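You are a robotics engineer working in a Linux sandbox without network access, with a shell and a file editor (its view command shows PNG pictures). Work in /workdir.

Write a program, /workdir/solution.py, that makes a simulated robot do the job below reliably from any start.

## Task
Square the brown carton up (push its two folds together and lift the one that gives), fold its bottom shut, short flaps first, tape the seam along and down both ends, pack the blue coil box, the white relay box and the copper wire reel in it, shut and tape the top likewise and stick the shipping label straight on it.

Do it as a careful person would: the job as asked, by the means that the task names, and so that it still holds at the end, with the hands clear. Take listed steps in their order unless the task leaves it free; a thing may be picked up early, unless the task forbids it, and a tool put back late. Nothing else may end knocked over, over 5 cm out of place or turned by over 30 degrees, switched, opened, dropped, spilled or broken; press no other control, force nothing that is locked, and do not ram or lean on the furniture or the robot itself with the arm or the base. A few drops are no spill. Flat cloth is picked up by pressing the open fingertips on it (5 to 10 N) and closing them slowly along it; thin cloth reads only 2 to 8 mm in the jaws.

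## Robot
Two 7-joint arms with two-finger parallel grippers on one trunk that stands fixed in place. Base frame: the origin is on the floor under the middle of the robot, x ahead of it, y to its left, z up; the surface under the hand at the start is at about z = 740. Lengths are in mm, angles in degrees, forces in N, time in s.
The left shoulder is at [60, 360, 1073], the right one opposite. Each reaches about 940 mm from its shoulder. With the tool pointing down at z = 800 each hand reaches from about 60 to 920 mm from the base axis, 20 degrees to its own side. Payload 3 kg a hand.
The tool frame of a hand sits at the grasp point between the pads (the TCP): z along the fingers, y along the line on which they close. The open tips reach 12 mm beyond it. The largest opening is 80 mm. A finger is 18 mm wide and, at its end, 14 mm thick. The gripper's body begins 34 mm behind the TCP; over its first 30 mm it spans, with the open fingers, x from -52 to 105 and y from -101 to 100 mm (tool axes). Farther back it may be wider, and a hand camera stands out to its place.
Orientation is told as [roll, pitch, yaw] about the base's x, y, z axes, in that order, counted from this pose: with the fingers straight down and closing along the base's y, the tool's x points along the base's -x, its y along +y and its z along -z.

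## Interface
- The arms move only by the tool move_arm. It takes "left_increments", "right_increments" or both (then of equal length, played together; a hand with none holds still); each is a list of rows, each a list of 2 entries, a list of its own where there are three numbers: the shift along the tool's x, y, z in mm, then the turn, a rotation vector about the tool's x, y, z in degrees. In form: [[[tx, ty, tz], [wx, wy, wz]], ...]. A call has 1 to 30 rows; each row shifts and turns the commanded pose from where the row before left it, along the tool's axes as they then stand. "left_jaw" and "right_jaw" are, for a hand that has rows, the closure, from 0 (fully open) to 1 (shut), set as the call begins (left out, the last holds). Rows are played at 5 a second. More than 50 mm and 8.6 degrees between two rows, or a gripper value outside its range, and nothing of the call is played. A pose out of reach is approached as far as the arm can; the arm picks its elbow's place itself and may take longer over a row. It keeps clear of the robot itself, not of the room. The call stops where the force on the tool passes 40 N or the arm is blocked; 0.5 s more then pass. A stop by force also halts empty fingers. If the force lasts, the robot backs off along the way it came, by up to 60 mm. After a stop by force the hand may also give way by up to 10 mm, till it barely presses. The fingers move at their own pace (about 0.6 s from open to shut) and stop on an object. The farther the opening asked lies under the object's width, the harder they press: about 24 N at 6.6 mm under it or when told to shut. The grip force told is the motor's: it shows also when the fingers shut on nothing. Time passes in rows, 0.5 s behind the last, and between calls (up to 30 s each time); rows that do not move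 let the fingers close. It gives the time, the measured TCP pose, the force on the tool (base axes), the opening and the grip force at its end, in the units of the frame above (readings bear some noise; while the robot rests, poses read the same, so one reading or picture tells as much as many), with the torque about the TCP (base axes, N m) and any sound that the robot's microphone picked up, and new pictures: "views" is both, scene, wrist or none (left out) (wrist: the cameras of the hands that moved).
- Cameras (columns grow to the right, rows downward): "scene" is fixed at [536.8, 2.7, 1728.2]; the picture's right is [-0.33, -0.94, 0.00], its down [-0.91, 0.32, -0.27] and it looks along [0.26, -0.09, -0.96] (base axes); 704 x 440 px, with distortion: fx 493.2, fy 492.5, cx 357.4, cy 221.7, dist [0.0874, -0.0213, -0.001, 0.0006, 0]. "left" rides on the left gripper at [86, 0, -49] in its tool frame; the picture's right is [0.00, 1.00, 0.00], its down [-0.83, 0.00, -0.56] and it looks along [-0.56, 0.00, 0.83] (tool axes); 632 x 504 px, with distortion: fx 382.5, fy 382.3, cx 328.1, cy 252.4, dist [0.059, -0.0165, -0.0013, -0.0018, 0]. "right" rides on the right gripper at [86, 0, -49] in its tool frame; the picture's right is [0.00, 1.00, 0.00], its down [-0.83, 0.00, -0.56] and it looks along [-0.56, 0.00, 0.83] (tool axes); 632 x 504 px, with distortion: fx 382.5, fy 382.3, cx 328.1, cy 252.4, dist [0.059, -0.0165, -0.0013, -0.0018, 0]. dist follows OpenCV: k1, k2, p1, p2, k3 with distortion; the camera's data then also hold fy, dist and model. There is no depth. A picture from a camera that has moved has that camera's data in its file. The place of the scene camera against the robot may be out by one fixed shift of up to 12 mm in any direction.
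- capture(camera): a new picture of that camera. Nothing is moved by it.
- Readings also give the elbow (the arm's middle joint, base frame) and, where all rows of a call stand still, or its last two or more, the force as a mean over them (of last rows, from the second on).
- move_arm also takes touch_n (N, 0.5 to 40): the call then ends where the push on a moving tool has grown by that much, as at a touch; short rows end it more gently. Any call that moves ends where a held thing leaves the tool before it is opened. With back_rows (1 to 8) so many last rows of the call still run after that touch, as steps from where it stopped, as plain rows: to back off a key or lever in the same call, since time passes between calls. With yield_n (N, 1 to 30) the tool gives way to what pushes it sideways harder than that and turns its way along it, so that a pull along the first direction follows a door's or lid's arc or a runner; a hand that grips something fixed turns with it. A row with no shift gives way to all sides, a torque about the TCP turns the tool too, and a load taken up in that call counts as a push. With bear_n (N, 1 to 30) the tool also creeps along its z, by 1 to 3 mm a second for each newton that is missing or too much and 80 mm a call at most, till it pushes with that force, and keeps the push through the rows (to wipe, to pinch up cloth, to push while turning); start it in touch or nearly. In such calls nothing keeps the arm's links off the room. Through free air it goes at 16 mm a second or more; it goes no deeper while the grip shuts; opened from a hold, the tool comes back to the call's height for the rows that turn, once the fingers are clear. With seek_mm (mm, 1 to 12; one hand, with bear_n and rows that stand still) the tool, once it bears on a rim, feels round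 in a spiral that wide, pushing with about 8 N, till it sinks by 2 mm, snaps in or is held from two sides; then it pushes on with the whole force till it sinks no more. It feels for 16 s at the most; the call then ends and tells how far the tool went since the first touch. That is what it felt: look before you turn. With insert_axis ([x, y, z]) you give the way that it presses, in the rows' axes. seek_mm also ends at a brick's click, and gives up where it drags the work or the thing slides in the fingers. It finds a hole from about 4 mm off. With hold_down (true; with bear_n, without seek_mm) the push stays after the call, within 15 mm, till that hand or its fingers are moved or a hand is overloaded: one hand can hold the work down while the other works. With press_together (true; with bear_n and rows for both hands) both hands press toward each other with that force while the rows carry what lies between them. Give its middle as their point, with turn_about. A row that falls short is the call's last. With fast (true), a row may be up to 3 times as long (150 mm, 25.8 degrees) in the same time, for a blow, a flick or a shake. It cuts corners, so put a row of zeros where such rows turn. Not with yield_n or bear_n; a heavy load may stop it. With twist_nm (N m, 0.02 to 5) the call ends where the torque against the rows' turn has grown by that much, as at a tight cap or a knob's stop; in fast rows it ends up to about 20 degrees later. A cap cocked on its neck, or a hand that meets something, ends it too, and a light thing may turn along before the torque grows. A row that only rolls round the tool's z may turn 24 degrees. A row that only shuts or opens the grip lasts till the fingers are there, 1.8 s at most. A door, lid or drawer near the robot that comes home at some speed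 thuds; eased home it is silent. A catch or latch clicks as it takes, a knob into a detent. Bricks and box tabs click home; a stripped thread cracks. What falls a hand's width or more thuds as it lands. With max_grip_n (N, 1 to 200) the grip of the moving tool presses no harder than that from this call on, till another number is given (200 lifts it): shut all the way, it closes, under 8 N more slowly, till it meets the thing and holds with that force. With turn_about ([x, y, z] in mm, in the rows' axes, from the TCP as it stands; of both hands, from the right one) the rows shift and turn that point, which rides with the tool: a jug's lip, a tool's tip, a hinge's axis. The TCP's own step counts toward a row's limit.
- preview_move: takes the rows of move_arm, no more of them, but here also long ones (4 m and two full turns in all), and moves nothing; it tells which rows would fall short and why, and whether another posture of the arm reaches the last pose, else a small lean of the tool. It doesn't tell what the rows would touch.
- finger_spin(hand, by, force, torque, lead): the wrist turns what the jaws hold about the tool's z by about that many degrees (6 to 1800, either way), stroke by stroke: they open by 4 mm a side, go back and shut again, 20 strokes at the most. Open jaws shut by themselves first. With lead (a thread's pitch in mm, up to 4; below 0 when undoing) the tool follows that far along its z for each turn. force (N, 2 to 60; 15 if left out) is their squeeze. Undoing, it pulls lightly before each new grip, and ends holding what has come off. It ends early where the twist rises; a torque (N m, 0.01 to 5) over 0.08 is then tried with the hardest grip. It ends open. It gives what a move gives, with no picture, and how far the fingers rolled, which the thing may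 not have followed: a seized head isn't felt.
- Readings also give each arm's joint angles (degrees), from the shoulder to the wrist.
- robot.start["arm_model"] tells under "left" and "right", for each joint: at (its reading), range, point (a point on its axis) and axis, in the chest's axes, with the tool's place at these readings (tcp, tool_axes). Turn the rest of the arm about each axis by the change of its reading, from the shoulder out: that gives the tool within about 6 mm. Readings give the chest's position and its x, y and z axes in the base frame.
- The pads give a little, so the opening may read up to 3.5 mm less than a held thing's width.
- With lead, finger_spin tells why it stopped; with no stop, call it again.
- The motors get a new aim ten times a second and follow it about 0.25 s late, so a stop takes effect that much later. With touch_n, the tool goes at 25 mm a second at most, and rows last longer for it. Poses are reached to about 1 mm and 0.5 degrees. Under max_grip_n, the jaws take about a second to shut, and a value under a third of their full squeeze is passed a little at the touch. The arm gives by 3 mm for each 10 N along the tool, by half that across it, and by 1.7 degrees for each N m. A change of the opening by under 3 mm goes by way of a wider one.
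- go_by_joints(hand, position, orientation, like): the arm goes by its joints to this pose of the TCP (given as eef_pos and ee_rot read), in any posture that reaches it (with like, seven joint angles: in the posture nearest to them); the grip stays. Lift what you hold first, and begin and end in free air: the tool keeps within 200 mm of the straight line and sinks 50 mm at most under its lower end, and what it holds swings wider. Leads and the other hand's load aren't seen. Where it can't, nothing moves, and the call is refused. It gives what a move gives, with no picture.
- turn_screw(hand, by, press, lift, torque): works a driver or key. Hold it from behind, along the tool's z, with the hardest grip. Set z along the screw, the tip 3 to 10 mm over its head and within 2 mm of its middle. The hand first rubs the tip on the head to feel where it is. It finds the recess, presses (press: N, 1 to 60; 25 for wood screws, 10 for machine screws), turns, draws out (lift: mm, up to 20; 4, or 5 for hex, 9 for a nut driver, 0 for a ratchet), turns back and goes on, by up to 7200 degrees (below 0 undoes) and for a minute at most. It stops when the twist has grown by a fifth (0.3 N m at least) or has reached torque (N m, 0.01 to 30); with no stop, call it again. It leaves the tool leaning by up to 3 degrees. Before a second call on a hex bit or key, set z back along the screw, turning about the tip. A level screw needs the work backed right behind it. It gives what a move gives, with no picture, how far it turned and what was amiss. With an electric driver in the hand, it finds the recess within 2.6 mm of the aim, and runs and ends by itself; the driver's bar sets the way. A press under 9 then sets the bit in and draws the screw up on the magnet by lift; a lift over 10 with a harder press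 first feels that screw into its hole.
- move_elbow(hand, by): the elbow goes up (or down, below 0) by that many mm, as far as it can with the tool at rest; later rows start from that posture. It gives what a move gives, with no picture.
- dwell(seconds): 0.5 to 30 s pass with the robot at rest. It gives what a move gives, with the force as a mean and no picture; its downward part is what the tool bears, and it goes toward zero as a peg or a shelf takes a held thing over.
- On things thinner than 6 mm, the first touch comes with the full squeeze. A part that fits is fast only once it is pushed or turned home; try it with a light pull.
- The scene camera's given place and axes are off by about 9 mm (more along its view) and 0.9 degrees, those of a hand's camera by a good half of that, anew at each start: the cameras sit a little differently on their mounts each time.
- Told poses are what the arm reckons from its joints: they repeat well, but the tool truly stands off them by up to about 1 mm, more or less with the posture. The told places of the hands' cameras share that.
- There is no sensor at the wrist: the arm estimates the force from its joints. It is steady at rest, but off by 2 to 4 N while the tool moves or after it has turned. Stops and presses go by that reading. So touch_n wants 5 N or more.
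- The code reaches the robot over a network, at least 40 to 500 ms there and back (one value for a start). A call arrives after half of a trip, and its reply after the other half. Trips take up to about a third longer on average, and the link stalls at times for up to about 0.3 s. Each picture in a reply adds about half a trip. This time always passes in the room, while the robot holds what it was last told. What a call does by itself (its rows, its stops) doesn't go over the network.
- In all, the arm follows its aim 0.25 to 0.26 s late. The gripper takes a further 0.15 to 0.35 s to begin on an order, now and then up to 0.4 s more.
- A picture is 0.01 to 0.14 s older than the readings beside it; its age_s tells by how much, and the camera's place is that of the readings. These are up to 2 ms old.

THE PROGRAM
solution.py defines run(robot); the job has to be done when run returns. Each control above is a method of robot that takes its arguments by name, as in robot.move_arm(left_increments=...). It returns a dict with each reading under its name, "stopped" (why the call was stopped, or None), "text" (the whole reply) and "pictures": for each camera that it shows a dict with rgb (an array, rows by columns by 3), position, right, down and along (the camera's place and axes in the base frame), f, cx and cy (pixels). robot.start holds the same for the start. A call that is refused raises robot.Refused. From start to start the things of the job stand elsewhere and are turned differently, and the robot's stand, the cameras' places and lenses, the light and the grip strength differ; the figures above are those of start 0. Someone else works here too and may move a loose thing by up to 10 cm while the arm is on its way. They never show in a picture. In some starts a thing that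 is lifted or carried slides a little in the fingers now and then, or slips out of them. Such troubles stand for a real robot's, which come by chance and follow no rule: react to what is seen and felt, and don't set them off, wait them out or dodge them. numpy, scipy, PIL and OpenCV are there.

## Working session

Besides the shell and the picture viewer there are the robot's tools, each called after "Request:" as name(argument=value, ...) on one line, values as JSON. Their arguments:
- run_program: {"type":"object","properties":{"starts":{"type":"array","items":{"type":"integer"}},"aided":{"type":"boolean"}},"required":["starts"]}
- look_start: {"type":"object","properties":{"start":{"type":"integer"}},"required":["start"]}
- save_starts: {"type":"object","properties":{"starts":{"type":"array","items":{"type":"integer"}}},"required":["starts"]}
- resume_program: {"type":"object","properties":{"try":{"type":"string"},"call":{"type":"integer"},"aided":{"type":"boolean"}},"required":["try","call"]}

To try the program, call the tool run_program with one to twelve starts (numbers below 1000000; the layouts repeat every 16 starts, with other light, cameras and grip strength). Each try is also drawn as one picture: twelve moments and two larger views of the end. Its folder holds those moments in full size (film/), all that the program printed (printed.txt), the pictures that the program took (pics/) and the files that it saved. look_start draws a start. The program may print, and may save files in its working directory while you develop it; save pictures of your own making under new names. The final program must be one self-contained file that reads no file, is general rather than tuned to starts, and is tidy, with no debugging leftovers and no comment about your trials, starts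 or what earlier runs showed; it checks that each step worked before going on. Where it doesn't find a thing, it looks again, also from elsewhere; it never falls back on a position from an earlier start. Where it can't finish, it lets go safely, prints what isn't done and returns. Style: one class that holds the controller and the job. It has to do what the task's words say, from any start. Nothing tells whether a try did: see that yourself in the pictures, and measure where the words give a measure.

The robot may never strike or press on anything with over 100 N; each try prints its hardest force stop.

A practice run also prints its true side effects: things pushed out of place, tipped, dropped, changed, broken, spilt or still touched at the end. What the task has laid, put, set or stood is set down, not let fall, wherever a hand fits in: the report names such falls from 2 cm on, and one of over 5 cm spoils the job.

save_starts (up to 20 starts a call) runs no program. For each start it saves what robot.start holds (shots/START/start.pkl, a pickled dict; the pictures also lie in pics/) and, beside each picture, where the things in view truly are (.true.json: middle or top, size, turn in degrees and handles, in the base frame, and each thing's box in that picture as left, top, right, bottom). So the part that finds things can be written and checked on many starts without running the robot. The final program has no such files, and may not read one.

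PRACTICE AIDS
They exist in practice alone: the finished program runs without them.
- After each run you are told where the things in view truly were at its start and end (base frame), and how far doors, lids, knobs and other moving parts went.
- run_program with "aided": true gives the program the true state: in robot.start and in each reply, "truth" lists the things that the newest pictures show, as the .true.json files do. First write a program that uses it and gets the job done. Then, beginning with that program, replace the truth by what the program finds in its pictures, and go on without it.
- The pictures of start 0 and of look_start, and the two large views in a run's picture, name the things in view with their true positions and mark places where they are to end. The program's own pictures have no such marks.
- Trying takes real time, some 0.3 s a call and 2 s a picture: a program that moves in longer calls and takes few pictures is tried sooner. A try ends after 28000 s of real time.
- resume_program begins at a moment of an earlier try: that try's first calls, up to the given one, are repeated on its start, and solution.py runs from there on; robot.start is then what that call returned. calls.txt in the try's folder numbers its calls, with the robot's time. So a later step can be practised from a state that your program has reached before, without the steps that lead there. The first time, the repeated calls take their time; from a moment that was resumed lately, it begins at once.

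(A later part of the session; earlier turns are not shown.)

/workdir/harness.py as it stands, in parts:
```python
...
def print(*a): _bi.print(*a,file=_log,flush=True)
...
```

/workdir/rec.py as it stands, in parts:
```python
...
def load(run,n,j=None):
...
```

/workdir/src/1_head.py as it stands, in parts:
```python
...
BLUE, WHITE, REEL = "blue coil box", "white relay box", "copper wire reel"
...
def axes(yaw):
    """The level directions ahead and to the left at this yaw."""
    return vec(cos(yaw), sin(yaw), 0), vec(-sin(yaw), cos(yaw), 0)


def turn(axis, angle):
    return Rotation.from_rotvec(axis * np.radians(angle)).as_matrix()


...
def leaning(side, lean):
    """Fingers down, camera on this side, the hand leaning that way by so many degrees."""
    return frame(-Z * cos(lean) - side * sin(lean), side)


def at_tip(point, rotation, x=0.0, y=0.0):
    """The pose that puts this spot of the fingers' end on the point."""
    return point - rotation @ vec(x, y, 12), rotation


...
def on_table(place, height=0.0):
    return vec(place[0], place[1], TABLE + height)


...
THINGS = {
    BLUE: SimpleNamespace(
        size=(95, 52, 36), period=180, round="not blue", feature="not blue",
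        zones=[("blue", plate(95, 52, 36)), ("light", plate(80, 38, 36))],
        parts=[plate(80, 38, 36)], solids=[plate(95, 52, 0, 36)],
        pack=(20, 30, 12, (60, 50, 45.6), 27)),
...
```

```bash
cd /workdir && sed -n '159,209p;262,290p' runs/058_start2/log.txt | cut -c1-230; echo; sed -n 205,216p runs/058_start9/log.txt | cut -c1-230
```

```text
== 5 turn it over call 121 t 351.8 cpu 33
122 354.7 turn_over>view_carton l[ 606   82 1100] e1.6 F[ 1 -1 -2] w39.7 r[ 608 -321 1102] e0.8 F[ 1 -2  1] w60.0  PIC
      carton bottom up srl [ 702 -133  -29   87   86   81   85   86] sc0.88 sh0.88 err [-0.4 -0.2  0.5 -0.5] bbf=90 btf=1 fbf=90 ftf=0 lbf=90 ltf=0 lw=87 rbf=90
123 358.6 turn_over>tumble l[738 -25 883] e1.7 F[ 2 -1 -3] w43.5 r[ 629 -221  884] e1.7 F[-1 -4  0] w43.8  
124 359.7 turn_over>tumble l[731 -35 883] e1.7 F[ 1 -2 -2] w43.5 r[ 635 -210  883] e1.3 F[-2 -4  2] w43.8  
125 361.5 turn_over>tumble l[729 -41 883] e5.6 F[ 5  4 -3] w43.8 r[ 639 -204  883] e4.5 F[-4 -9  2] w43.8  
126 364.3 turn_over>tumble l[640 -77 894] e5.0 F[ 4  4 -4] w43.8 r[ 640 -263  895] e5.0 F[ -1 -10  -1] w43.8  
127 365.7 turn_over>tumble l[640 -77 883] e4.8 F[ 2  5 -1] w43.5 r[ 639 -263  884] e4.7 F[ 1 -9  2] w43.8  
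128 366.9 turn_over>tumble l[639 -58 882] e1.3 F[ 3 -3 -4] w43.5 r[ 639 -282  882] e1.4 F[ 1 -2  0] w43.8  
129 368.6 turn_over>tumble l[ 638  -31 1012] e1.9 F[ 1 -2 -2] w43.5 r[ 639 -309 1013] e0.6 F[-1 -4  0] w43.8  
130 370.7 turn_over>tumble>view_carton l[ 606   82 1100] e2.4 F[ 1 -2 -2] w43.5 r[ 608 -322 1101] e0.7 F[ 1 -1  0] w43.8  PIC
      carton bottom up srl [ 661 -169    0   88   85   84   82   78] sc0.88 sh0.88 err [-0.1  0.1  0.5 -0.1] bbf=90 btf=1 fbf=90 ftf=0 lbf=89 ltf=0 lw=87 rbf=89
131 374.3 turn_over>tumble l[662 -57 883] e1.8 F[ 0  0 -2] w43.5 r[ 663 -281  884] e0.8 F[ 1 -2 -1] w43.8  
132 375.4 turn_over>tumble l[662 -69 884] e1.8 F[ 2  0 -1] w43.5 r[ 663 -269  884] e0.6 F[ 0 -2 -3] w43.8  
133 377.2 turn_over>tumble l[664 -76 884] e5.2 F[1 7 0] w43.8 r[ 664 -262  885] e4.8 F[ 3 -9 -2] w43.8  
134 387.0 turn_over>tumble l[627 -77 865] e5.3 F[ 2  2 -4] w43.8 r[ 628 -263  867] e4.9 F[  1 -10   3] w44.4  
135 388.4 turn_over>tumble l[627 -77 854] e5.2 F[ 2  4 -3] w43.5 r[ 627 -263  855] e4.4 F[ -2 -10   2] w43.8  
136 389.6 turn_over>tumble l[627 -58 854] e1.8 F[ 1 -4 -3] w43.5 r[ 626 -282  854] e0.5 F[-1 -2  0] w43.8  
137 391.1 turn_over>tumble l[626 -30 983] e2.1 F[ 1 -4 -3] w43.5 r[ 627 -309  985] e0.7 F[-1 -4 -1] w43.8  
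138 393.9 turn_over>tumble>view_carton l[ 606   82 1100] e2.3 F[ 2 -1 -1] w43.5 r[ 608 -322 1101] e1.3 F[-1 -1 -1] w43.8  PIC
      carton on end srl [ 594 -169   -2   90  -11   -3    2    2] sc0.57 sh0.45 err [-60.8   0.1 -12.3  -2.4] bbf=90 btf=0 fbf=90 ftf=0 lbf=89 ltf=0 lw=87 rbf=89
      carton on end srl [ 604 -169  -14   94  -15  -29   -2  -26] sc0.57 sh0.24 err [-66.1   2.8 -17.4 -14. ] bbf=90 btf=0 fbf=90 ftf=0 lbf=89 ltf=0 lw=87 rbf=89
      carton on end srl [ 604 -169  -14   94  -15  -29   -2  -26] sc0.57 sh0.24 err [-66.1   2.8 -17.4 -14. ] bbf=90 btf=0 fbf=90 ftf=0 lbf=89 ltf=0 lw=87 rbf=89
      carton on end srl [ 611 -159  -22   92    3  -40   19   13] sc0.58 sh0.22 err [-70.1  16.  -14.6 -21.9] bbf=90 btf=0 fbf=90 ftf=0 lbf=89 ltf=0 lw=87 rbf=89
      carton on end srl [ 610 -162  -22   93  -57  -45   20   27] sc0.57 sh0.26 err [-70.5  13.2 -15.9 -22.1] bbf=90 btf=0 fbf=90 ftf=0 lbf=89 ltf=0 lw=87 rbf=89
      carton on end srl [ 596 -165   -6   92   65  -11    5    6] sc0.55 sh0.34 err [-63.8   4.4 -14.9  -5.9] bbf=90 btf=0 fbf=90 ftf=0 lbf=89 ltf=0 lw=87 rbf=89
      carton on end srl [ 679 -169   -1   91   55   69   55   85] sc0.56 sh0.25 err [ 26.    0.1 -12.8  -0.8] bbf=90 btf=0 fbf=90 ftf=0 lbf=89 ltf=0 lw=87 rbf=89
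      carton on end srl [ 714 -166    1   94   90   91   90   89] sc0.54 sh0.31 err [ 63.4   3.7 -17.7   1.2] bbf=90 btf=0 fbf=90 ftf=0 lbf=89 ltf=0 lw=87 rbf=89
FAILED turn it over the carton isn't seen on end
142 398.9 let_go>rise l[ 606   81 1120] e1.8 F[ 2 -2 -4] w43.5  
143 399.9 let_go>rise r[ 609 -321 1121] e1.4 F[ 0 -3  0] w43.8  
144 400.9 turn_over>view_carton l[ 606   82 1100] e2.2 F[ 1 -1 -4] w43.5 r[ 608 -322 1101] e1.1 F[-1 -2  0] w43.8  PIC
      carton bottom up srl [ 655 -169    0   88   85   83   82   82] sc0.89 sh0.87 err [-0.1 -0.   0.5  0.2] bbf=90 btf=0 fbf=90 ftf=0 lbf=89 ltf=0 lw=87 rbf=89
145 404.6 turn_over>tumble l[656 -57 883] e1.8 F[1 0 0] w43.5 r[ 657 -281  884] e1.0 F[ 2 -1 -3] w43.8  
146 405.9 turn_over>tumble l[656 -70 883] e1.7 F[3 0 0] w43.5 r[ 657 -269  884] e0.8 F[ 0 -1 -2] w43.8  
147 407.8 turn_over>tumble l[657 -76 883] e5.3 F[ 1 10 -3] w43.5 r[ 658 -262  885] e4.9 F[ 2 -8 -2] w43.8  
148 414.0 turn_over>tumble l[627 -77 865] e5.2 F[ 4  2 -4] w43.8 r[ 627 -263  867] e4.6 F[-2 -8  0] w44.1  
149 415.4 turn_over>tumble l[628 -76 854] e6.1 F[ 2  3 -2] w43.8 r[ 626 -262  857] e4.2 F[-4 -9  4] w43.5  
150 416.7 turn_over>tumble l[626 -58 853] e1.7 F[ 2 -5 -4] w43.5 r[ 627 -282  855] e1.2 F[-2 -1  0] w43.8  
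151 418.3 turn_over>tumble l[626 -31 984] e1.7 F[ 2 -3 -4] w43.5 r[ 628 -308  985] e0.8 F[ 0 -3  0] w43.8  
152 421.7 turn_over>tumble>view_carton l[ 607   82 1100] e1.4 F[ 1 -1 -3] w43.5 r[ 608 -321 1102] e1.2 F[-1 -1  0] w43.8  PIC
      carton on end srl [ 645 -173   -1   93   -1    0    0    2] sc0.91 sh0.81 err [ 0.1 -2.4 -3.6  0.1] bbf=90 btf=0 fbf=90 ftf=0 rbf=89 rtf=0
153 425.3 turn_over>tumble l[664 -61 905] e1.7 F[ 1  1 -3] w43.5 r[ 662 -285  906] e0.8 F[ 2  0 -2] w43.8 LIM1=-156  
154 426.4 turn_over>tumble l[664 -74 905] e1.4 F[ 3  0 -1] w43.5 r[ 662 -273  906] e1.1 F[ 3 -2 -4] w43.8  
155 428.2 turn_over>tumble l[665 -80 906] e4.3 F[0 9 0] w44.1 r[ 664 -267  906] e5.8 F[  4 -11  -1] w44.1  
156 434.4 turn_over>tumble l[628 -77 821] e4.6 F[ 2  3 -2] w43.8 r[ 628 -263  823] e5.0 F[ -1 -12   1] w44.1  
157 435.9 turn_over>tumble l[628 -78 809] e4.3 F[ 1  2 -1] w43.5 r[ 628 -264  811] e5.4 F[ -1 -11   2] w44.1  
158 437.1 turn_over>tumble l[626 -59 810] e1.7 F[ 3 -3 -3] w43.5 r[ 628 -282  809] e1.0 F[-1 -3  0] w43.8  
159 438.6 turn_over>tumble l[627 -31 939] e1.7 F[ 2 -4 -3] w43.5 r[ 628 -309  939] e1.4 F[ 0 -3 -1] w43.8  
160 440.8 turn_over>tumble>view_carton l[ 606   82 1100] e2.1 F[ 1 -2 -3] w43.5 r[ 608 -322 1101] e1.1 F[-1  0  2] w43.8  PIC
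      carton upright srl [ 680 -170   -1   93    2    1   22    1] sc0.92 sh0.91 err [0.9 0.1 0.5 0.3] btf=0 fbf=90 ftf=0 lbf=89 ltf=1 lw=87 rbf=89 rtf=0
== 8 pack the copper wire reel call 199 t 547.5 cpu 43
200 552.2 pack>open_out>align>view_carton l[ 607   80 1102] e1.0 F[-1  0  1] w54.5 r[ 608 -321 1102] e0.6 F[ 0 -1  0] w56.0  PIC
      carton upright srl [ 674 -130  -32   92  -56  -53  -56  -55] sc0.85 sh0.97 err [ 0.2 -0.2  0.5 -0.2] btf=-53 fbf=90 ftf=-55 lbf=89 ltf=-56 lw=87 rbf=89 rtf=-56
      carton upright srl [ 674 -130  -32   92  -56  -53  -56  -55] sc0.86 sh0.97 err [ 0.2 -0.2  0.5 -0.2] btf=-53 fbf=90 ftf=-55 lbf=89 ltf=-56 lw=87 rbf=89 rtf=-56
      carton upright srl [ 674 -130  -32   92  -56  -53  -56  -55] sc0.86 sh0.97 err [ 0.2 -0.2  0.5 -0.2] btf=-53 fbf=90 ftf=-55 lbf=89 ltf=-56 lw=87 rbf=89 rtf=-56
201 555.8 pack>park r[ 371 -541 1031] e1.9 F[0 1 1] w56.0  PIC
202 561.2 pack>pick l[792 207 871] e0.9 F[0 2 2] w71.6  PIC
      spot copper wire reel ['left'] [775.6 138.7  -0. ] sc0.89 sh0.88 err [-0.4 -1.3 -0. ] 
203 562.5 pack>pick l[783 169 813] e1.1 F[-1  3  1] w71.6  PIC
      spot copper wire reel ['left'] [775.3 138.3  -0. ] sc0.91 sh0.95 err [-0.7 -1.7 -0. ] 
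204 565.1 pack>pick l[776 145 775] e0.9 F[ 0 -1  1] w71.6  
205 567.0 pack>pick>grip l[776 145 775] e1.0 F[ 0 -2  0] w49.6  
206 569.6 pack>rise l[777 144 941] e0.6 F[1 1 1] w0.0 thud  STOP stopped in row 5 (left hand): the held thing left the tool; the commanded pose is now the measured o
FAILED pack the copper wire reel stopped in row 5 (left hand): the held thing left the tool; the commanded pose is now the measured one
210 572.2 let_go>grip l[777 144 941] e0.0 F[2 0 1] w40.0  
211 573.2 let_go>rise l[ 776  144 1000] e0.7 F[ 1 -3  0] w40.0  
212 574.1 let_go>rise r[ 371 -541 1052] e2.0 F[-2  0  0] w56.0  
213 578.9 pack>open_out>align>view_carton l[ 607   81 1101] e0.7 F[ 2 -2 -1] w40.0 r[ 606 -320 1102] e1.6 F[ 0 -1  0] w56.0  PIC
      carton upright srl [ 674 -130  -32   92  -56  -53  -56  -54] sc0.86 sh0.97 err [ 0.1 -0.2  0.5 -0.2] btf=-53 fbf=90 ftf=-55 lbf=89 ltf=-56 lw=87 rbf=89 rtf=-56
      carton upright srl [ 674 -130  -32   92  -56  -53  -56  -54] sc0.86 sh0.97 err [ 0.1 -0.2  0.5 -0.2] btf=-53 fbf=90 ftf=-55 lbf=89 ltf=-56 lw=87 rbf=89 rtf=-56
      carton upright srl [ 674 -130  -32   92  -56  -53  -56  -54] sc0.86 sh0.97 err [ 0.1 -0.2  0.5 -0.2] btf=-53 fbf=90 ftf=-55 lbf=89 ltf=-56 lw=87 rbf=89 rtf=-56
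214 582.8 pack>park r[ 371 -541 1031] e1.9 F[0 0 0] w56.0  PIC
215 588.2 pack>pick l[793 206 871] e0.8 F[ 1 -1 -1] w71.9  PIC
      spot copper wire reel ['left'] [758.3 143.8  -0. ] sc0.91 sh0.88 err [ 0.3 -1.2 -0. ] 
FAILED pack the copper wire reel the copper wire reel has moved

163 466.4 pack>pick l[617 352 884] e2.5 F[-2 -2  0] w73.6  PIC
      spot blue coil box ['left'] [631.3 358.9  29.9] sc0.71 sh0.94 err [ 0.3 -2.1 -0.1] 
164 467.9 pack>pick l[641 364 818] e1.0 F[-2 -3 -1] w73.6  PIC
      spot blue coil box ['left'] [631.6 358.8  30. ] sc0.60 sh0.95 err [ 0.6 -2.2 -0. ] 
165 470.6 pack>pick l[655 372 775] e1.4 F[2 0 1] w73.6  
166 472.5 pack>pick>grip l[655 372 775] e1.4 F[2 0 2] w50.7  
167 474.3 pack>rise l[655 372 940] e0.9 F[ 2 -1  0] w50.7  
168 478.8 pack l[ 754 -106  826] e1.8 F[ 4 -1  0] w50.7  
169 480.6 pack l[ 754 -107  801] e5.0 F[-1  0  7] w50.7  
170 483.3 pack>grip l[ 753 -108  801] e5.4 F[-1  0  0] w73.6  
171 485.9 pack l[731 -93 941] e1.6 F[-1  0  0] w73.6  PIC
      !search 0.94 [ 758.6 -125.3   59.2]
```

```bash
cd /workdir && sed -n '14,34p' runs/058_start6/log.txt | cut -c1-200; sed -n '20,32p' runs/058_start2/log.txt | cut -c1-200; grep -n "THINGS = " -A32 src/1_head.py; grep -n "def find(" -A32 src/3_vision.py
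```

```text
== 1 make room call 4 t 18.2 cpu 21
      site [ 622. -215.    8.] room 5 spare 15 table (array([ 552., -860.]), array([1020.,  396.])) clutter 3
  5  46.0 make_room>arrange>shift_good>park r[ 369 -541 1030] e1.2 F[ 0 -1 -1] w80.1  PIC
  6  48.9 make_room>arrange>shift_good>pick l[630  68 894] e1.1 F[-3 -4  0] w72.1  PIC
      spot copper wire reel ['left'] [629.9  69.8   0. ] sc0.84 sh0.92 err [-0.1  0.8  0. ] 
  7  50.5 make_room>arrange>shift_good>pick l[630  69 824] e1.1 F[-3 -2  1] w72.1  PIC
      spot copper wire reel ['left'] [609.5  40.5  -0. ] sc0.91 sh0.83 err [ 6.5 10.5 -0. ] 
Trying to make room: the copper wire reel has moved
  8  52.6 let_go>rise l[ 629   69 1000] e1.0 F[-3 -3  0] w72.1  
  9  53.6 let_go>rise r[ 368 -541 1051] e1.8 F[-1  1 -1] w80.1  
      site [ 622. -215.    8.] room 5 spare 15 table (array([ 552., -860.]), array([1020.,  396.])) clutter 3
 10  61.2 make_room>arrange>shift_good>pick l[609  40 893] e0.6 F[-3 -3  1] w72.1  PIC
      spot copper wire reel ['left'] [593.3  17.4   0. ] sc0.87 sh0.91 err [0.3 1.4 0. ] 
Trying to make room: the copper wire reel has moved
 11  62.8 let_go>rise l[ 609   40 1000] e1.0 F[-4 -2 -1] w72.1  
 12  63.9 let_go>rise r[ 369 -541 1070] e1.4 F[ 0 -1 -1] w80.1  
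      site [ 622. -215.    8.] room 5 spare 15 table (array([ 552., -860.]), array([1020.,  396.])) clutter 3
 13  72.0 make_room>arrange>shift_good>pick l[593  17 893] e0.8 F[-2 -1  0] w72.1  PIC
      spot copper wire reel ['left'] [593.  17.   0.] sc0.83 sh0.92 err [-0.  1.  0.] 
 14  73.6 make_room>arrange>shift_good>pick l[593  16 824] e1.1 F[-2 -3 -1] w72.1  PIC
      spot copper wire reel ['left'] [592.8  16.8   0. ] sc0.89 sh0.85 err [-0.2  0.8  0. ] 
      spot blue coil box ['left'] [676.4  30.3 -29.5] sc0.75 sh0.96 err [-0.6 -0.7  0.5] 
  8  46.7 make_room>arrange>shift_good>pick l[679  28 774] e1.1 F[ 0  1 -2] w73.9  
  9  48.5 make_room>arrange>shift_good>pick>grip l[679  28 774] e1.2 F[-1 -1 -1] w50.5  
 10  49.8 make_room>arrange>shift_good>set_down>rise l[679  28 874] e0.7 F[-3  0 -3] w42.9  
 11  50.9 make_room>arrange>shift_good>set_down l[675  59 874] e227.5 F[ 0 -1  1] w0.0   STOP stopped in row 3 (left hand): the held thing left the tool; the commanded pose is now the measured o
Trying to make room: stopped in row 3 (left hand): the held thing left the tool; the commanded pose is now the measured one
 12  52.8 let_go>grip l[676  56 874] e2.6 F[-1 -1 -1] w40.0  
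 13  54.2 let_go>rise l[676  56 999] e2.7 F[0 1 0] w40.0  
 14  55.0 let_go>rise r[ 370 -540 1049] e0.7 F[-2  1  0] w80.0  
      site [ 658. -170.    8.] room 15 spare 24 table (array([ 548., -860.]), array([1020.,  348.])) clutter 5
 15  58.4 make_room>arrange>shift_good>pick l[705  11 884] e3.2 F[-1 -1 -3] w73.9  PIC
      spot blue coil box ['left'] [676.   29.7 -29.4] sc0.74 sh0.94 err [-1.  -0.3 -0.4] 
 16  59.9 make_room>arrange>shift_good>pick l[689  23 818] e0.9 F[-1 -1 -2] w73.9  PIC
363:THINGS = {
364-    BLUE: SimpleNamespace(
365-        size=(95, 52, 36), period=180, round="not blue", feature="not blue",
366-        zones=[("blue", plate(95, 52, 36)), ("light", plate(80, 38, 36))],
367-        parts=[plate(80, 38, 36)], solids=[plate(95, 52, 0, 36)],
368-        pack=(20, 30, 12, (60, 50, 45.6), 27)),
369-    WHITE: SimpleNamespace(
370-        size=(70, 45, 34), period=180, round="table", feature="bright",
371-        zones=[("white", plate(70, 45, 34)), ("print", plate(48, 26, 34))],
372-        parts=[plate(70, 45, 34)], solids=[plate(70, 45, 0, 34)],
373-        pack=(20, 15, 12, (-6, 50, 34.6), 0)),
374-    REEL: SimpleNamespace(
375-        size=(50, 50, 40), period=1, round="not dark", feature="dark",
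376-        zones=[("dark", disc(25, 40))],
377-        parts=[disc(25, 40)], solids=[disc(25, 0, 40)],
378-        pack=(-33, 0, 16, (-6, -35, 31.6), 0)),
379-    GUN: SimpleNamespace(  # its place is that of the grip on its handle
380-        period=360, round="not red", feature="red",
381-        zones=[("card", disc(52, 52, x=74, y=26.5)), ("red", disc(35, 53, x=74, y=26.5)),
382-               ("red", block((-110, 8), (-10, 10), (43,)))],
383-        parts=[disc(35.5, 53, x=74, y=26.5), block((-116, 14), (-10, 10), (15, 42))],
384-        solids=[disc(54, 0, 58, x=74, y=26.5), block((-116, 30), (-11, 40), (0, 44)),
385-                block((110, 192), (-50, 10), (0, 58))]),
386-    LABEL: SimpleNamespace(  # its yaw points from its free end into the feeder
387-        period=360, round="any", feature="bright",
388-        zones=[("dark", block((-14, 92), (-58, 58), (74.6,))), ("light", plate(100, 64, 74.6))],
389-        parts=[plate(100, 64, 74.6)],
390-        solids=[block((-26, 96), (-61, 61), (0, 75)), plate(100, 64, 0, 75)]),
391-}
392-GOODS = (BLUE, WHITE, REEL)
393-
394-# The gun's handle and its roll of tape, in the frame of the hand that holds it.
395-HELD_GUN = block((-14, 90), (-10.5, 10.5), (-13.4, -5)), disc(53, -24, 24, x=-74, y=26.5)
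332:    def find(self, name):
333-        """Find a thing anywhere on the table: from above, then from several sides."""
334-        hands = [hand for hand in HANDS if hand not in self.held and self.aim[hand][0][2] > 950]
335-        if "scene" not in self.pictures or any(abs(self.aim[hand][0][1]) < 500 for hand in hands):
336-            self.park(*hands)
337-        sight = self.spot(name, [self.pictures["scene"]])
338-        for hand, y, heading in (("left", 200, 0), ("right", -480, 0), ("right", -200, 0),
339-                                 ("left", 320, -60), ("right", -560, 50)):
340-            if sight is None and hand in hands:
341-                self.travel(**{hand: (vec(560, y, 1060), leaning(-axes(heading)[0], 0))}, views="wrist")
342-                sight = self.spot(name, [self.pictures[hand]])
343-                self.park(hand)
344-        if sight is None:
345-            raise RuntimeError(f"the {name} isn't seen")
346-        self.places[name] = sight.place
347-
348-    def survey(self):
349-        """Find everything, and calibrate all cameras on what they see in common."""
350-        self.park(*HANDS)
351-        scene = self.pictures["scene"]
352-        flat = vec(720, -150, 0, 2, 0, 0, 0, 0)
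353-        self.carton = self.spot_carton([scene], flat, 300, 45).place
354-        if self.spot_carton([scene], self.carton, 30, 5).share < 0.5:
355-            raise RuntimeError("the flat carton isn't seen")
356-        self.carton[3] = flat[3]
357-        for name in (LABEL, GUN, *GOODS):
358-            self.find(name)
359-        pictures = [scene]
360-        middle = np.clip(self.carton[1] - 75, -330, -130)
361-        for left, right in (((560, middle + 340, 0), (560, middle, 0)),
362-                            ((660, middle + 330, -75), (690, middle - 190, 75)),
363-                            ((560, middle + 480, -30), (620, middle + 100, -40))):
364-            self.travel(*[(vec(x, y, 1000), leaning(-axes(heading)[0], 0))
```

```bash
cd /workdir && grep -nE '^ *(183|184|185|186)\b' runs/058_start13/calls.txt | cut -c1-400; ./show.py 058_start13 184-185 | cut -c1-600; grep -n "pack " runs/058_start*/log.txt | grep -v == | grep -E "F\[" | cut -c1-130 | awk 'NR%3==2'
```

```text
183:183 511.7 s move_arm
184:184 513.5 s move_arm
185:185 516.1 s move_arm
186:186 518.5 s move_arm
--- 058_start13
runs/058_start13/log.txt:236:184 513.5 pack l[ 749 -111  802] e5.9 F[1 2 7] w51.0  
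runs/058_start2/log.txt:240:186 513.1 pack l[ 750 -112  802] e5.5 F[ 1  3 10] w50.5  
runs/058_start2/log.txt:258:197 542.8 pack l[697 -83 792] e6.2 F[ 1  3 11] w44.7  
runs/058_start6/log.txt:251:196 586.8 pack l[ 752 -109  801] e5.4 F[ 2 -1  6] w50.8  
runs/058_start6/log.txt:269:207 620.0 pack l[700 -82 790] e4.6 F[0 2 7] w44.7  
runs/058_start6/log.txt:287:218 652.9 pack l[ 658 -149  782] e2.5 F[-2 -1 -3] w49.6  
runs/058_start9/log.txt:213:169 480.6 pack l[ 754 -107  801] e5.0 F[-1  0  7] w50.7  
runs/058_start9/log.txt:231:180 511.2 pack l[700 -81 789] e3.3 F[-2  0  4] w44.8  
runs/058_start9/log.txt:249:192 546.1 pack l[ 658 -149  782] e1.9 F[-1  2 -3] w49.6  
```

```bash
cd /workdir && ./py rec.py 058_start9 3 0.8 171:left 171:scene 182:left 193:left 193:scene 195:right; grep -n "^19[0-9]" runs/058_start9/log.txt | cut -c1-150
```

```text
248:191 544.2 pack l[ 658 -149  813] e1.8 F[ 8  3 -4] w49.6  
249:192 546.1 pack l[ 658 -149  782] e1.9 F[-1  2 -3] w49.6  
250:193 547.9 pack>grip l[ 658 -148  782] e1.7 F[ 0  1 -1] w60.3  
251:194 550.1 pack l[ 658 -148  940] e1.2 F[-1  1 -1] w60.3  PIC
254:195 555.0 seal>taped>view_carton l[ 608   80 1101] e0.9 F[-6 -3  0] w60.3 r[ 607 -320 1102] e0.7 F[ 3 -1  3] w56.2  PIC
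260:198 563.1 seal>shut>fold_short_flaps l[503 -18 870] e1.2 F[-5 -4 -2] w56.2 r[ 847 -232  874] e1.7 F[4 1 1] w56.2  Traceback (most recent call last):
  File "/workdir/rec.py", line 33, in <module>
    n,_,cams=a.partition(':'); d=raw(run,int(n))
                                 ~~~^^^^^^^^^^^^
  File "/workdir/rec.py", line 6, in raw
    d=pickle.load(open('/workdir/runs/%s/rec/%03d.pkl'%(run,n),'rb'))
                  ~~~~^^^^^^^^^^^^^^^^^^^^^^^^^^^^^^^^^^^^^^^^^^^^^^
FileNotFoundError: [Errno 2] No such file or directory: '/workdir/runs/058_start9/rec/193.pkl'
```

```bash
cd /workdir && ./py rec.py 058_start9 3 0.8 171:left 171:scene 182:left 194:left 194:scene 195:right; cat rec.py; cat show.py | head -40
```

```text
import sys,pickle,glob,time,numpy as np,json
from types import SimpleNamespace as NS
exec(''.join(open(f).read() for f in sorted(glob.glob('/workdir/src/*.py'))))
np.set_printoptions(precision=1,suppress=True,linewidth=200)
def raw(run,n):
    d=pickle.load(open('/workdir/runs/%s/rec/%03d.pkl'%(run,n),'rb'))
    for p in d['pictures'].values(): p['rgb']=cv2.imdecode(p['rgb'],1)[:,:,::-1].copy()
    return d
def load(run,n,j=None):
    d=raw(run,n)
    if j is None:
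        j=CartonPacker(NS(start=d['readings'])); vars(j).update(d['state'])
    j.readings=d['readings']; j.pictures={c:j.develop(c,p) for c,p in d['pictures'].items()}
    for c,p in d['pictures'].items():
        P=j.pictures[c]; P.rgb=cv2.undistort(p['rgb'],P.lens,vec(*p['dist']))
    j.truth={t['name']:t for t in d['truth']}
    return j
def recs(run): return sorted(int(f[-7:-4]) for f in glob.glob('/workdir/runs/%s/rec/*.pkl'%run))
def draw(j,P,parts=(),scale=1,col=(0,255,0),im=None):
    if im is None: im=cv2.resize(P.rgb[:,:,::-1].copy(),None,fx=scale,fy=scale,interpolation=cv2.INTER_CUBIC)
    for part in parts:
        px,d=j.project(P,np.array(part))
        if d.min()>15: cv2.polylines(im,[cv2.convexHull(np.int32(((px+.5)*scale-.5)*16))],True,col,1,cv2.LINE_AA,4)
    return im
def sheet(ims,cols,out='pics/a.png'):
    h=max(i.shape[0] for i in ims); w=max(i.shape[1] for i in ims); rows=-(-len(ims)//cols)
    M=np.zeros((h*rows,w*cols,3),np.uint8)
    for k,i in enumerate(ims): M[k//cols*h:k//cols*h+i.shape[0],k%cols*w:k%cols*w+i.shape[1]]=i
    cv2.imwrite(out,M)
if __name__=='__main__':  # rec.py run cols scale n[:cams] ...
    run=sys.argv[1]; ims=[]; sc=float(sys.argv[3])
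    for a in sys.argv[4:]:
        n,_,cams=a.partition(':'); d=raw(run,int(n))
        for c,p in d['pictures'].items():
            if not cams or c[0] in cams:
                im=cv2.resize(p['rgb'][:,:,::-1],None,fx=sc,fy=sc,interpolation=cv2.INTER_AREA if sc<1 else cv2.INTER_CUBIC)
                if c!='scene': im=im[::-1,::-1].copy()
                cv2.putText(im,n+c[0],(3,14),0,.5,(0,255,255),1); ims.append(im)
    sheet(ims,int(sys.argv[2]))
#!/usr/bin/env python3
# show.py RUNGLOB [-a] [from-to] : condensed log
import sys,re,glob
a=sys.argv[1:]; full='-a' in a; rng=[x for x in a[1:] if re.fullmatch(r'\d+-\d+',x)]; lo,hi=map(int,rng[0].split('-')) if rng else (0,9999)
for d in sorted(glob.glob('/workdir/runs/'+a[0]+'*' if '_' not in a[0] else '/workdir/runs/'+a[0])):
    print('---',d.split('/')[-1]); n=0; prev=''
    for l in open(d+'/log.txt'):
        l=l.rstrip(); m=re.match(r' *(\d+) +([\d.]+) (\S+)',l)
        if m: n=int(m[1])
        if not lo<=n<=hi: continue
        if m:
            e=[float(x) for x in re.findall(r' e([\d.]+)',l)]; F=[abs(int(x)) for f in re.findall(r'F\[([^\]]*)\]',l) for x in f.split()]
            if not(full or 'STOP' in l or re.search(r'LIM(?!5=-1[56]|7=-20[0-5])',l) or max(F+[0])>30 or re.search('thud|snap|crack',l)): continue
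            l=l.replace(m[3],'>'.join(m[3].split('>')[-2:]))
        elif l.startswith('      !'): l='%d'%n+l
        elif l.startswith('      ') and not full:
            if n<10 and 'site' not in l and 'None' not in l.split('err')[0]: continue
            e=re.search(r'err \[([^\]]*)\]',l); sh=re.search(r'sh([\d.]+)',l)
            if '-v' not in a and (e and max(abs(float(x)) for x in e[1].split())<3 or 'err None' in l or 'err  ' in l or 'inhand' in l) and (not sh or float(sh[1])>.68) and 'None err' not in l: continue
            l='%d '%n+l
        l=re.sub(r' +',' ',l).replace('[ ','[').replace(' ]',']').replace('. ',' ').replace('.]',']')
        for x,y in((' coil box',''),(' relay box',''),('copper wire ',''),('shipping ',''),("['left']",'L'),("['right']",'R'),("['scene']",'S'),('carton ','')): l=l.replace(x,y)
        if l.startswith('Not done'): l=l[:60]
        print(l[:230])
```

View /workdir/pics/a.png

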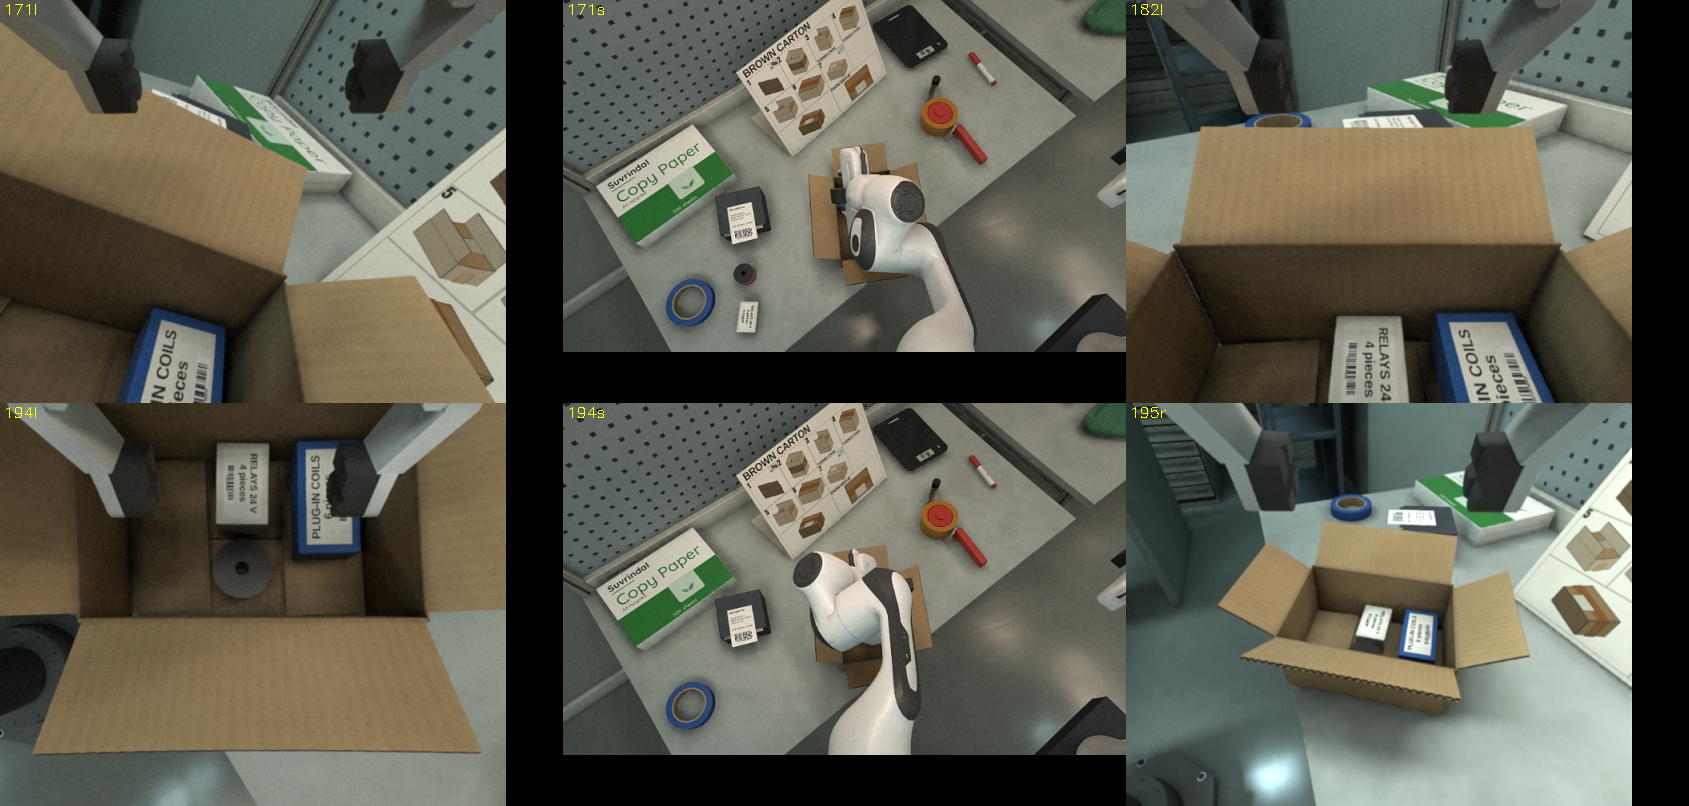

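```bash
cd /workdir && grep -rh "as was asked" runs/*/log.txt runs/*/printed.txt 2>/dev/null | head -3 | cut -c1-300; ./py - <<'EOF'
import rec,numpy as np
from rec import *
for run,n0,n1 in (('058_start9',164,171),('058_start13',179,186)):
    j=load(run,n1); print(j.readings['text'][:900]); print([k for k in j.readings])
    s,w=axes(j.carton[2]); lean,shift,_,(along,across,height),roll=THINGS[BLUE].pack
    pose=at_tip(on_table(j.carton,height)+s*along+w*across, turn(w,-roll)@leaning(-w,lean)); print(pose[0], j.carton)
    print(j.truth.get('blue coil box'))
EOF
grep -n "def hand_points" -B22 -A22 src/1_head.py; grep -n "def grasp_pose" -A10 src/4_plan.py;  grep -n "def packing_grasps" -A16 src/4_plan.py
```

```text
6.0  l at [639.9  74.7 752.5] err [-0.1  0.   5.5] 0.1 F [-0.9  1.5  1.5] w 55.9 stopped in row 7 (left hand): the force on the tool changed by as much as was asked; the commanded pose now li 
8.1  r at [ 731.8 -323.   752.4] err [ 0.  -0.2  5.4] 0.3 F [1.3 0.8 1.8] w 55.9 stopped in row 7 (right hand): the force on the tool changed by as much as was asked; the commanded pose now l 
30.8  l at [660.1 -12.3 762.6] err [ 0.1 -0.3 10.6] 0.2 F [1.8 1.3 1.5] w 56.1 stopped in row 6 (left hand): the force on the tool changed by as much as was asked; the commanded pose now li 
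time_s: 485.9
left_eef_pos: [730.8, -92.9, 940.8]
left_ee_rot: [-28.4, -17.9, 68.6]
left_wrist_force: [-0.8, -0.3, -0.5]
left_wrist_torque: [0.37, -0.28, -0.22]
left_gripper_width: 73.6
left_gripper_force: 0.2
left_joint angles: [63.1, 52.1, -36.4, 78.6, 3.9, 33.6, 105.4]
left_elbow: [234.9, 123.1, 1214.9]
right_eef_pos: [369.5, -539.9, 1031.8]
right_ee_rot: [-0.1, 0.2, -0.2]
right_wrist_force: [0.6, -2.0, -0.8]
right_wrist_torque: [0.29, -0.07, 0.13]
right_gripper_width: 56.2
right_gripper_force: 0.0
right_joint angles: [-18.2, -31.9, -11.7, 155.3, -7.7, 56.5, -23.7]
right_elbow: [-38.9, -344.9, 1384.0]
left joints allow a turn about the tool's z of: [340.0, -30.0]
chest position: [0.2, -0.0, 1073.0]
chest axes: [[1.0, 0.0, 0.0], [0.0, 1.0, 0.0], [0.0, 0.0, 1.0]]
['stopped', 'text', 'time_s', 'left_eef_pos', 'left_ee_rot', 'left_wrist_force', 'left_wrist_torque', 'left_gripper_width', 'left_gripper_force', 'left_joint angles', 'left_elbow', 'right_eef_pos', 'right_ee_rot', 'right_wrist_force', 'right_wrist_torque', 'right_gripper_width', 'right_gripper_force', 'right_joint angles', 'right_elbow', "left joints allow a turn about the tool's z of", 'chest position', 'chest axes', 'truth']
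[ 752.4 -106.4  796. ] [ 681.8 -117.8  -30.8   92.4  -57.2  -52.5  -55.1  -55.8]
{'name': 'blue coil box', 'centre': [751.0, -138.0, 765.0], 'size': [95.0, 52.0, 36.0], 'yaw': 58.0, 'tilt': 0, 'foot_top_z': [747.0, 783.0]}
time_s: 518.5
left_eef_pos: [726.7, -96.3, 941.1]
left_ee_rot: [-28.4, -18.0, 67.1]
left_wrist_force: [0.4, -0.6, 0.4]
left_wrist_torque: [-0.03, 0.03, 0.02]
left_gripper_width: 74.1
left_gripper_force: 0.1
left_joint angles: [62.4, 50.9, -34.6, 79.6, 1.7, 32.6, 105.5]
left_elbow: [235.1, 126.1, 1220.1]
right_eef_pos: [370.2, -539.4, 1031.0]
right_ee_rot: [0.1, 0.3, 0.2]
right_wrist_force: [0.1, -0.9, -1.5]
right_wrist_torque: [0.05, -0.18, -0.06]
right_gripper_width: 56.4
right_gripper_force: 0.1
right_joint angles: [-17.9, -31.8, -12.0, 155.2, -7.6, 56.5, -24.1]
right_elbow: [-38.1, -345.8, 1383.8]
left joints allow a turn about the tool's z of: [340.0, -30.0]
chest position: [0.0, -0.1, 1073.0]
chest axes: [[1.0, 0.0, 0.0], [0.0, 1.0, 0.0], [0.0, 0.0, 1.0]]
['stopped', 'text', 'time_s', 'left_eef_pos', 'left_ee_rot', 'left_wrist_force', 'left_wrist_torque', 'left_gripper_width', 'left_gripper_force', 'left_joint angles', 'left_elbow', 'right_eef_pos', 'right_ee_rot', 'right_wrist_force', 'right_wrist_torque', 'right_gripper_width', 'right_gripper_force', 'right_joint angles', 'right_elbow', "left joints allow a turn about the tool's z of", 'chest position', 'chest axes', 'truth']
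[ 749.6 -111.8  796. ] [ 678.7 -121.3  -32.3   92.5  -55.3  -53.   -55.4  -54.8]
{'name': 'blue coil box', 'centre': [748.0, -139.0, 765.0], 'size': [95.0, 52.0, 36.0], 'yaw': 57.0, 'tilt': 0, 'foot_top_z': [747.0, 783.0]}
137-        beside = (points[..., :2] @ sides[:, :2].T + sides[:, 2]).max(axis=-1)
138-        least = np.minimum(least, np.maximum(beside, points[..., 2] - top))
139-    return least
140-
141-
142-def clearance(points, obstacles):
143-    return distances(points, obstacles).min()
144-
145-
146-@lru_cache(maxsize=64)
147-def hand_parts(opening, spacing=np.inf):
148-    """Blocks of the gripper in its tool frame: four of the fingers, body, plug, camera, wrist."""
149-    gap = opening / 2
150-    finger = [block((-9, 9), (gap, gap + 14), (-9, 12), spacing),
151-              block((-11, 11), (gap, gap + 24), (-34, -9), spacing)]
152-    return [*finger, *(part * vec(1, -1, 1) for part in finger),
153-            block((-31, 31), (-101, 101), (-100, -34), spacing),
154-            block((-52, -31), (-11, 11), (-100, -45), spacing),
155-            block((70, 105), (-22, 22), (-70, -34), spacing),
156-            block((-45, 45), (-45, 45), (-240, -100), 2 * spacing)]
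157-
158-
159:def hand_points(poses, opening):
160-    points = np.vstack(hand_parts(opening, 18))
161-    return np.vstack([position + points @ rotation.T for position, rotation in poses])
162-
163-
164-def hand_room(hand, poses, opening, obstacles):
165-    """How far a hand keeps from the obstacles at these poses; negative if it can't get there."""
166-    if not all(spare_reach(hand, pose) > 10 and -202 < wrist_roll(hand, pose) < 111 for pose in poses):
167-        return -1.0
168-    points = hand_points(poses, opening)
169-    points = points[points[:, 2] < max(top for _, top in obstacles) + 25]
170-    return min(clearance(points, obstacles), points[:, 2].min() - TABLE + 5)
171-
172-
173-def shoulder(hand):
174-    return vec(60, 360 * HANDS[hand], 1073)
175-
176-
177-def spare_reach(hand, pose):
178-    """How much farther the wrist could stretch at this pose."""
179-    fingers = pose[1][:, 2]
180-    arm = pose[0] - 210 * fingers - shoulder(hand)
181-    along = arm @ fingers
53:    def grasp_pose(self, name, place, grasp):
54-        ahead = axes(wrap(place[2], grasp.heading, THINGS[name].period))[0]
55-        height = THINGS[name].size[2] - grasp.depth
56-        return at_tip(on_table(place, height) + ahead * grasp.shift, leaning(-ahead, grasp.lean))
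57-
58-    def grasp_room(self, name, place, grasp, obstacles):
59-        """The room that a hand has on its way to a grasp; negative if it can't get there."""
60-        pose = self.grasp_pose(name, place, grasp)
61-        poses = [pose, shifted(pose, -50 * pose[1][:, 2]), shifted(pose, -HOVER * pose[1][:, 2]),
62-                 shifted(pose, 60 * Z)]
63-        return hand_room(grasp.hand, poses, grasp.opening, obstacles)
85:    def packing_grasps(self, name, place, obstacles=None):
86-        return self.grasps(name, place, [("left", *THINGS[name].pack[:3])],
87-                           obstacles or self.packing_obstacles(name))
88-
89-    def moving_grasps(self, name, place, obstacles, hands=HANDS):
90-        near_end = (THINGS[name].size[0] / 2 - 20) * (name != REEL)
91-        ways = [(hand, lean, shift, 14) for hand in hands
92-                for lean, shift in ((0, 0), (-15, 0), (-30, 0), (-35, near_end), (-50, 1.25 * near_end))]
93-        return self.grasps(name, place, ways, obstacles)
94-
95-    def free_room(self, name, places, obstacles):
96-        """How far a good at each of these places keeps from all else; negative if off the table."""
97-        outline = block(*((-size / 2, size / 2) for size in THINGS[name].size[:2]), (0,), 15)
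98-        points = np.array([placed(outline, place) for place in places])
99-        on_it = ((points[..., :2] > self.table[0] + 18) & (points[..., :2] < self.table[1] - 18))
100-        return np.where(on_it.all(axis=(1, 2)), distances(points, obstacles).min(axis=1), -1)
101-
```

```bash
cd /workdir && grep -h -B2 -A1 "pack>grip" runs/058_start{2,6,9}/log.txt | cut -c1-130; sed -n 300,362p src/1_head.py
```

```text
185 511.2 pack l[ 750 -111  826] e0.8 F[-2  0  0] w50.5  
186 513.1 pack l[ 750 -112  802] e5.5 F[ 1  3 10] w50.5  
187 515.8 pack>grip l[ 750 -112  802] e6.2 F[3 0 3] w73.7  
188 518.3 pack l[727 -98 940] e0.4 F[2 1 1] w73.7  PIC
--
196 540.9 pack l[696 -83 817] e1.0 F[1 1 1] w44.7  
197 542.8 pack l[697 -83 792] e6.2 F[ 1  3 11] w44.7  
198 545.3 pack>grip l[697 -84 793] e6.6 F[-1 -1  0] w54.5  
199 547.5 pack l[696 -83 942] e0.5 F[-1  0 -1] w54.5  PIC
--
195 584.8 pack l[ 752 -108  827] e1.6 F[4 1 2] w50.8  
196 586.8 pack l[ 752 -109  801] e5.4 F[ 2 -1  6] w50.8  
197 589.7 pack>grip l[ 752 -108  802] e5.8 F[ 1 -1  1] w74.0  
198 592.3 pack l[729 -95 941] e1.3 F[ 0  0 -1] w74.0  PIC
--
206 618.0 pack l[699 -80 817] e1.6 F[ 3  1 -1] w44.7  
207 620.0 pack l[700 -82 790] e4.6 F[0 2 7] w44.7  
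208 622.5 pack>grip l[700 -82 790] e4.7 F[0 0 3] w54.7  
209 624.9 pack l[699 -81 942] e1.1 F[0 1 1] w54.7  PIC
--
217 650.9 pack l[ 658 -150  812] e1.8 F[1 1 0] w49.6  
218 652.9 pack l[ 658 -149  782] e2.5 F[-2 -1 -3] w49.6  
219 654.9 pack>grip l[ 658 -149  782] e2.3 F[-2  0 -1] w59.7  
220 657.4 pack l[ 657 -150  940] e1.6 F[-1 -1 -2] w59.7  PIC
--
168 478.8 pack l[ 754 -106  826] e1.8 F[ 4 -1  0] w50.7  
169 480.6 pack l[ 754 -107  801] e5.0 F[-1  0  7] w50.7  
170 483.3 pack>grip l[ 753 -108  801] e5.4 F[-1  0  0] w73.6  
171 485.9 pack l[731 -93 941] e1.6 F[-1  0  0] w73.6  PIC
--
179 509.3 pack l[700 -81 816] e1.2 F[ 6  3 -2] w44.8  
180 511.2 pack l[700 -81 789] e3.3 F[-2  0  4] w44.8  
181 513.7 pack>grip l[700 -81 789] e3.4 F[-2  0  2] w54.8  
182 515.9 pack l[700 -81 942] e1.2 F[-3  2  0] w54.8  PIC
--
191 544.2 pack l[ 658 -149  813] e1.8 F[ 8  3 -4] w49.6  
192 546.1 pack l[ 658 -149  782] e1.9 F[-1  2 -3] w49.6  
193 547.9 pack>grip l[ 658 -148  782] e1.7 F[ 0  1 -1] w60.3  
194 550.1 pack l[ 658 -148  940] e1.2 F[-1  1 -1] w60.3  PIC
        edge = hinge + along * FLAP + face * CARD
        return at_tip(edge + rotation[:, 2] * (FLAP - radius) + out * (gap + 2), rotation, x=-9)
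    return at_tip(hinge + along * radius + face * (CARD + gap), rotation,
                  x=9 if face @ rotation[:, 0] < 0 else -9)


def inside_flap(hinge, out, angle, radius, lean, gap=0.0):
    """Fingertips on the inner face of a flap."""
    along, face = Z * cos(angle) - out * sin(angle), out * cos(angle) + Z * sin(angle)
    return at_tip(hinge + along * radius - face * gap, leaning(out, lean), x=9)


def rolling(top, yaw, along, height, slope, pitch, press):
    """The right hand's pose that presses the gun's roller on a point of the seam's line.

    The surface there faces `slope` degrees from up toward +s; the gun points `pitch` degrees
    down. `press` is about the force, by which the arm and the gun in the jaws give way.
    """
    s, w = axes(yaw)
    normal = s * sin(slope) + Z * cos(slope)
    ahead, back = s * cos(pitch) - Z * sin(pitch), s * sin(pitch) + Z * cos(pitch)
    roller = top + s * along + Z * height + 12 * normal - press * (0.4 * normal + back * (back @ normal))
    return roller - 178 * ahead + 36 * back, frame(w, -ahead)


# ---------------------------------------------------------------- models

def carton_plates(state, stance):
    """The corners of the carton's four walls and eight flaps, for a state and a stance.

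    Lying, its place is that of the wall on the table; else that of its middle.
    """
    across = SHORT * vec(cos(state[3]), sin(state[3]), 0)
    corners = np.array([LONG * X - across, LONG * X + across, across - LONG * X, -LONG * X - across])
    along = np.roll(corners, -1, axis=0) - corners
    along /= np.linalg.norm(along, axis=1, keepdims=True)
    out = np.cross(along, Z)
    ends = np.stack([corners, np.roll(corners, -1, axis=0)], axis=1)
    rim = np.outer([SHORT_WALL, LONG_WALL] * 2, Z)

    def slabs(ends, span, thickness):
        steps = np.stack([0 * span, span, thickness, span + thickness], axis=1)
        return (ends[:, :, None] + steps[:, None]).reshape(4, 8, 3)

    plates = [slabs(ends - rim[:, None], 2 * rim, CARD * out)]
    lower = np.full(4, 0.0 if stance in ("lying", "bottom up") else 90.0)
    for up, angles in ((1, state[4:8, None]), (-1, lower[:, None])):
        face = out * cos(angles) + up * Z * sin(angles)
        hinge = (ends + (up * rim + CARD / 2 * (out - face))[:, None]
                 + 3 * np.stack([along, -along], axis=1))
        plates.append(slabs(hinge, FLAP * (up * Z * cos(angles) - out * sin(angles)), CARD * face))
    plates = np.concatenate(plates)
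    if stance == "lying":
        return placed((plates + across) @ np.array([-Y, Z, -X]) + CARD * Z, state)
    if stance == "on end":
        plates = plates @ np.array([-Z, Y, X])
    return placed(plates + (MIDDLE[stance] - TABLE) * Z, state)


# How each thing looks: `zones` are areas of one tone each, painted in order inside a margin
# of the tone `round`; the outline of `parts` is an edge in `feature`; `solids` are obstacles.
# For the goods, `pack` is the hand's lean, the grip's shift from the middle and its depth,
# then the fingers' place (s, w, height) in the carton and their lean along the seam.
```

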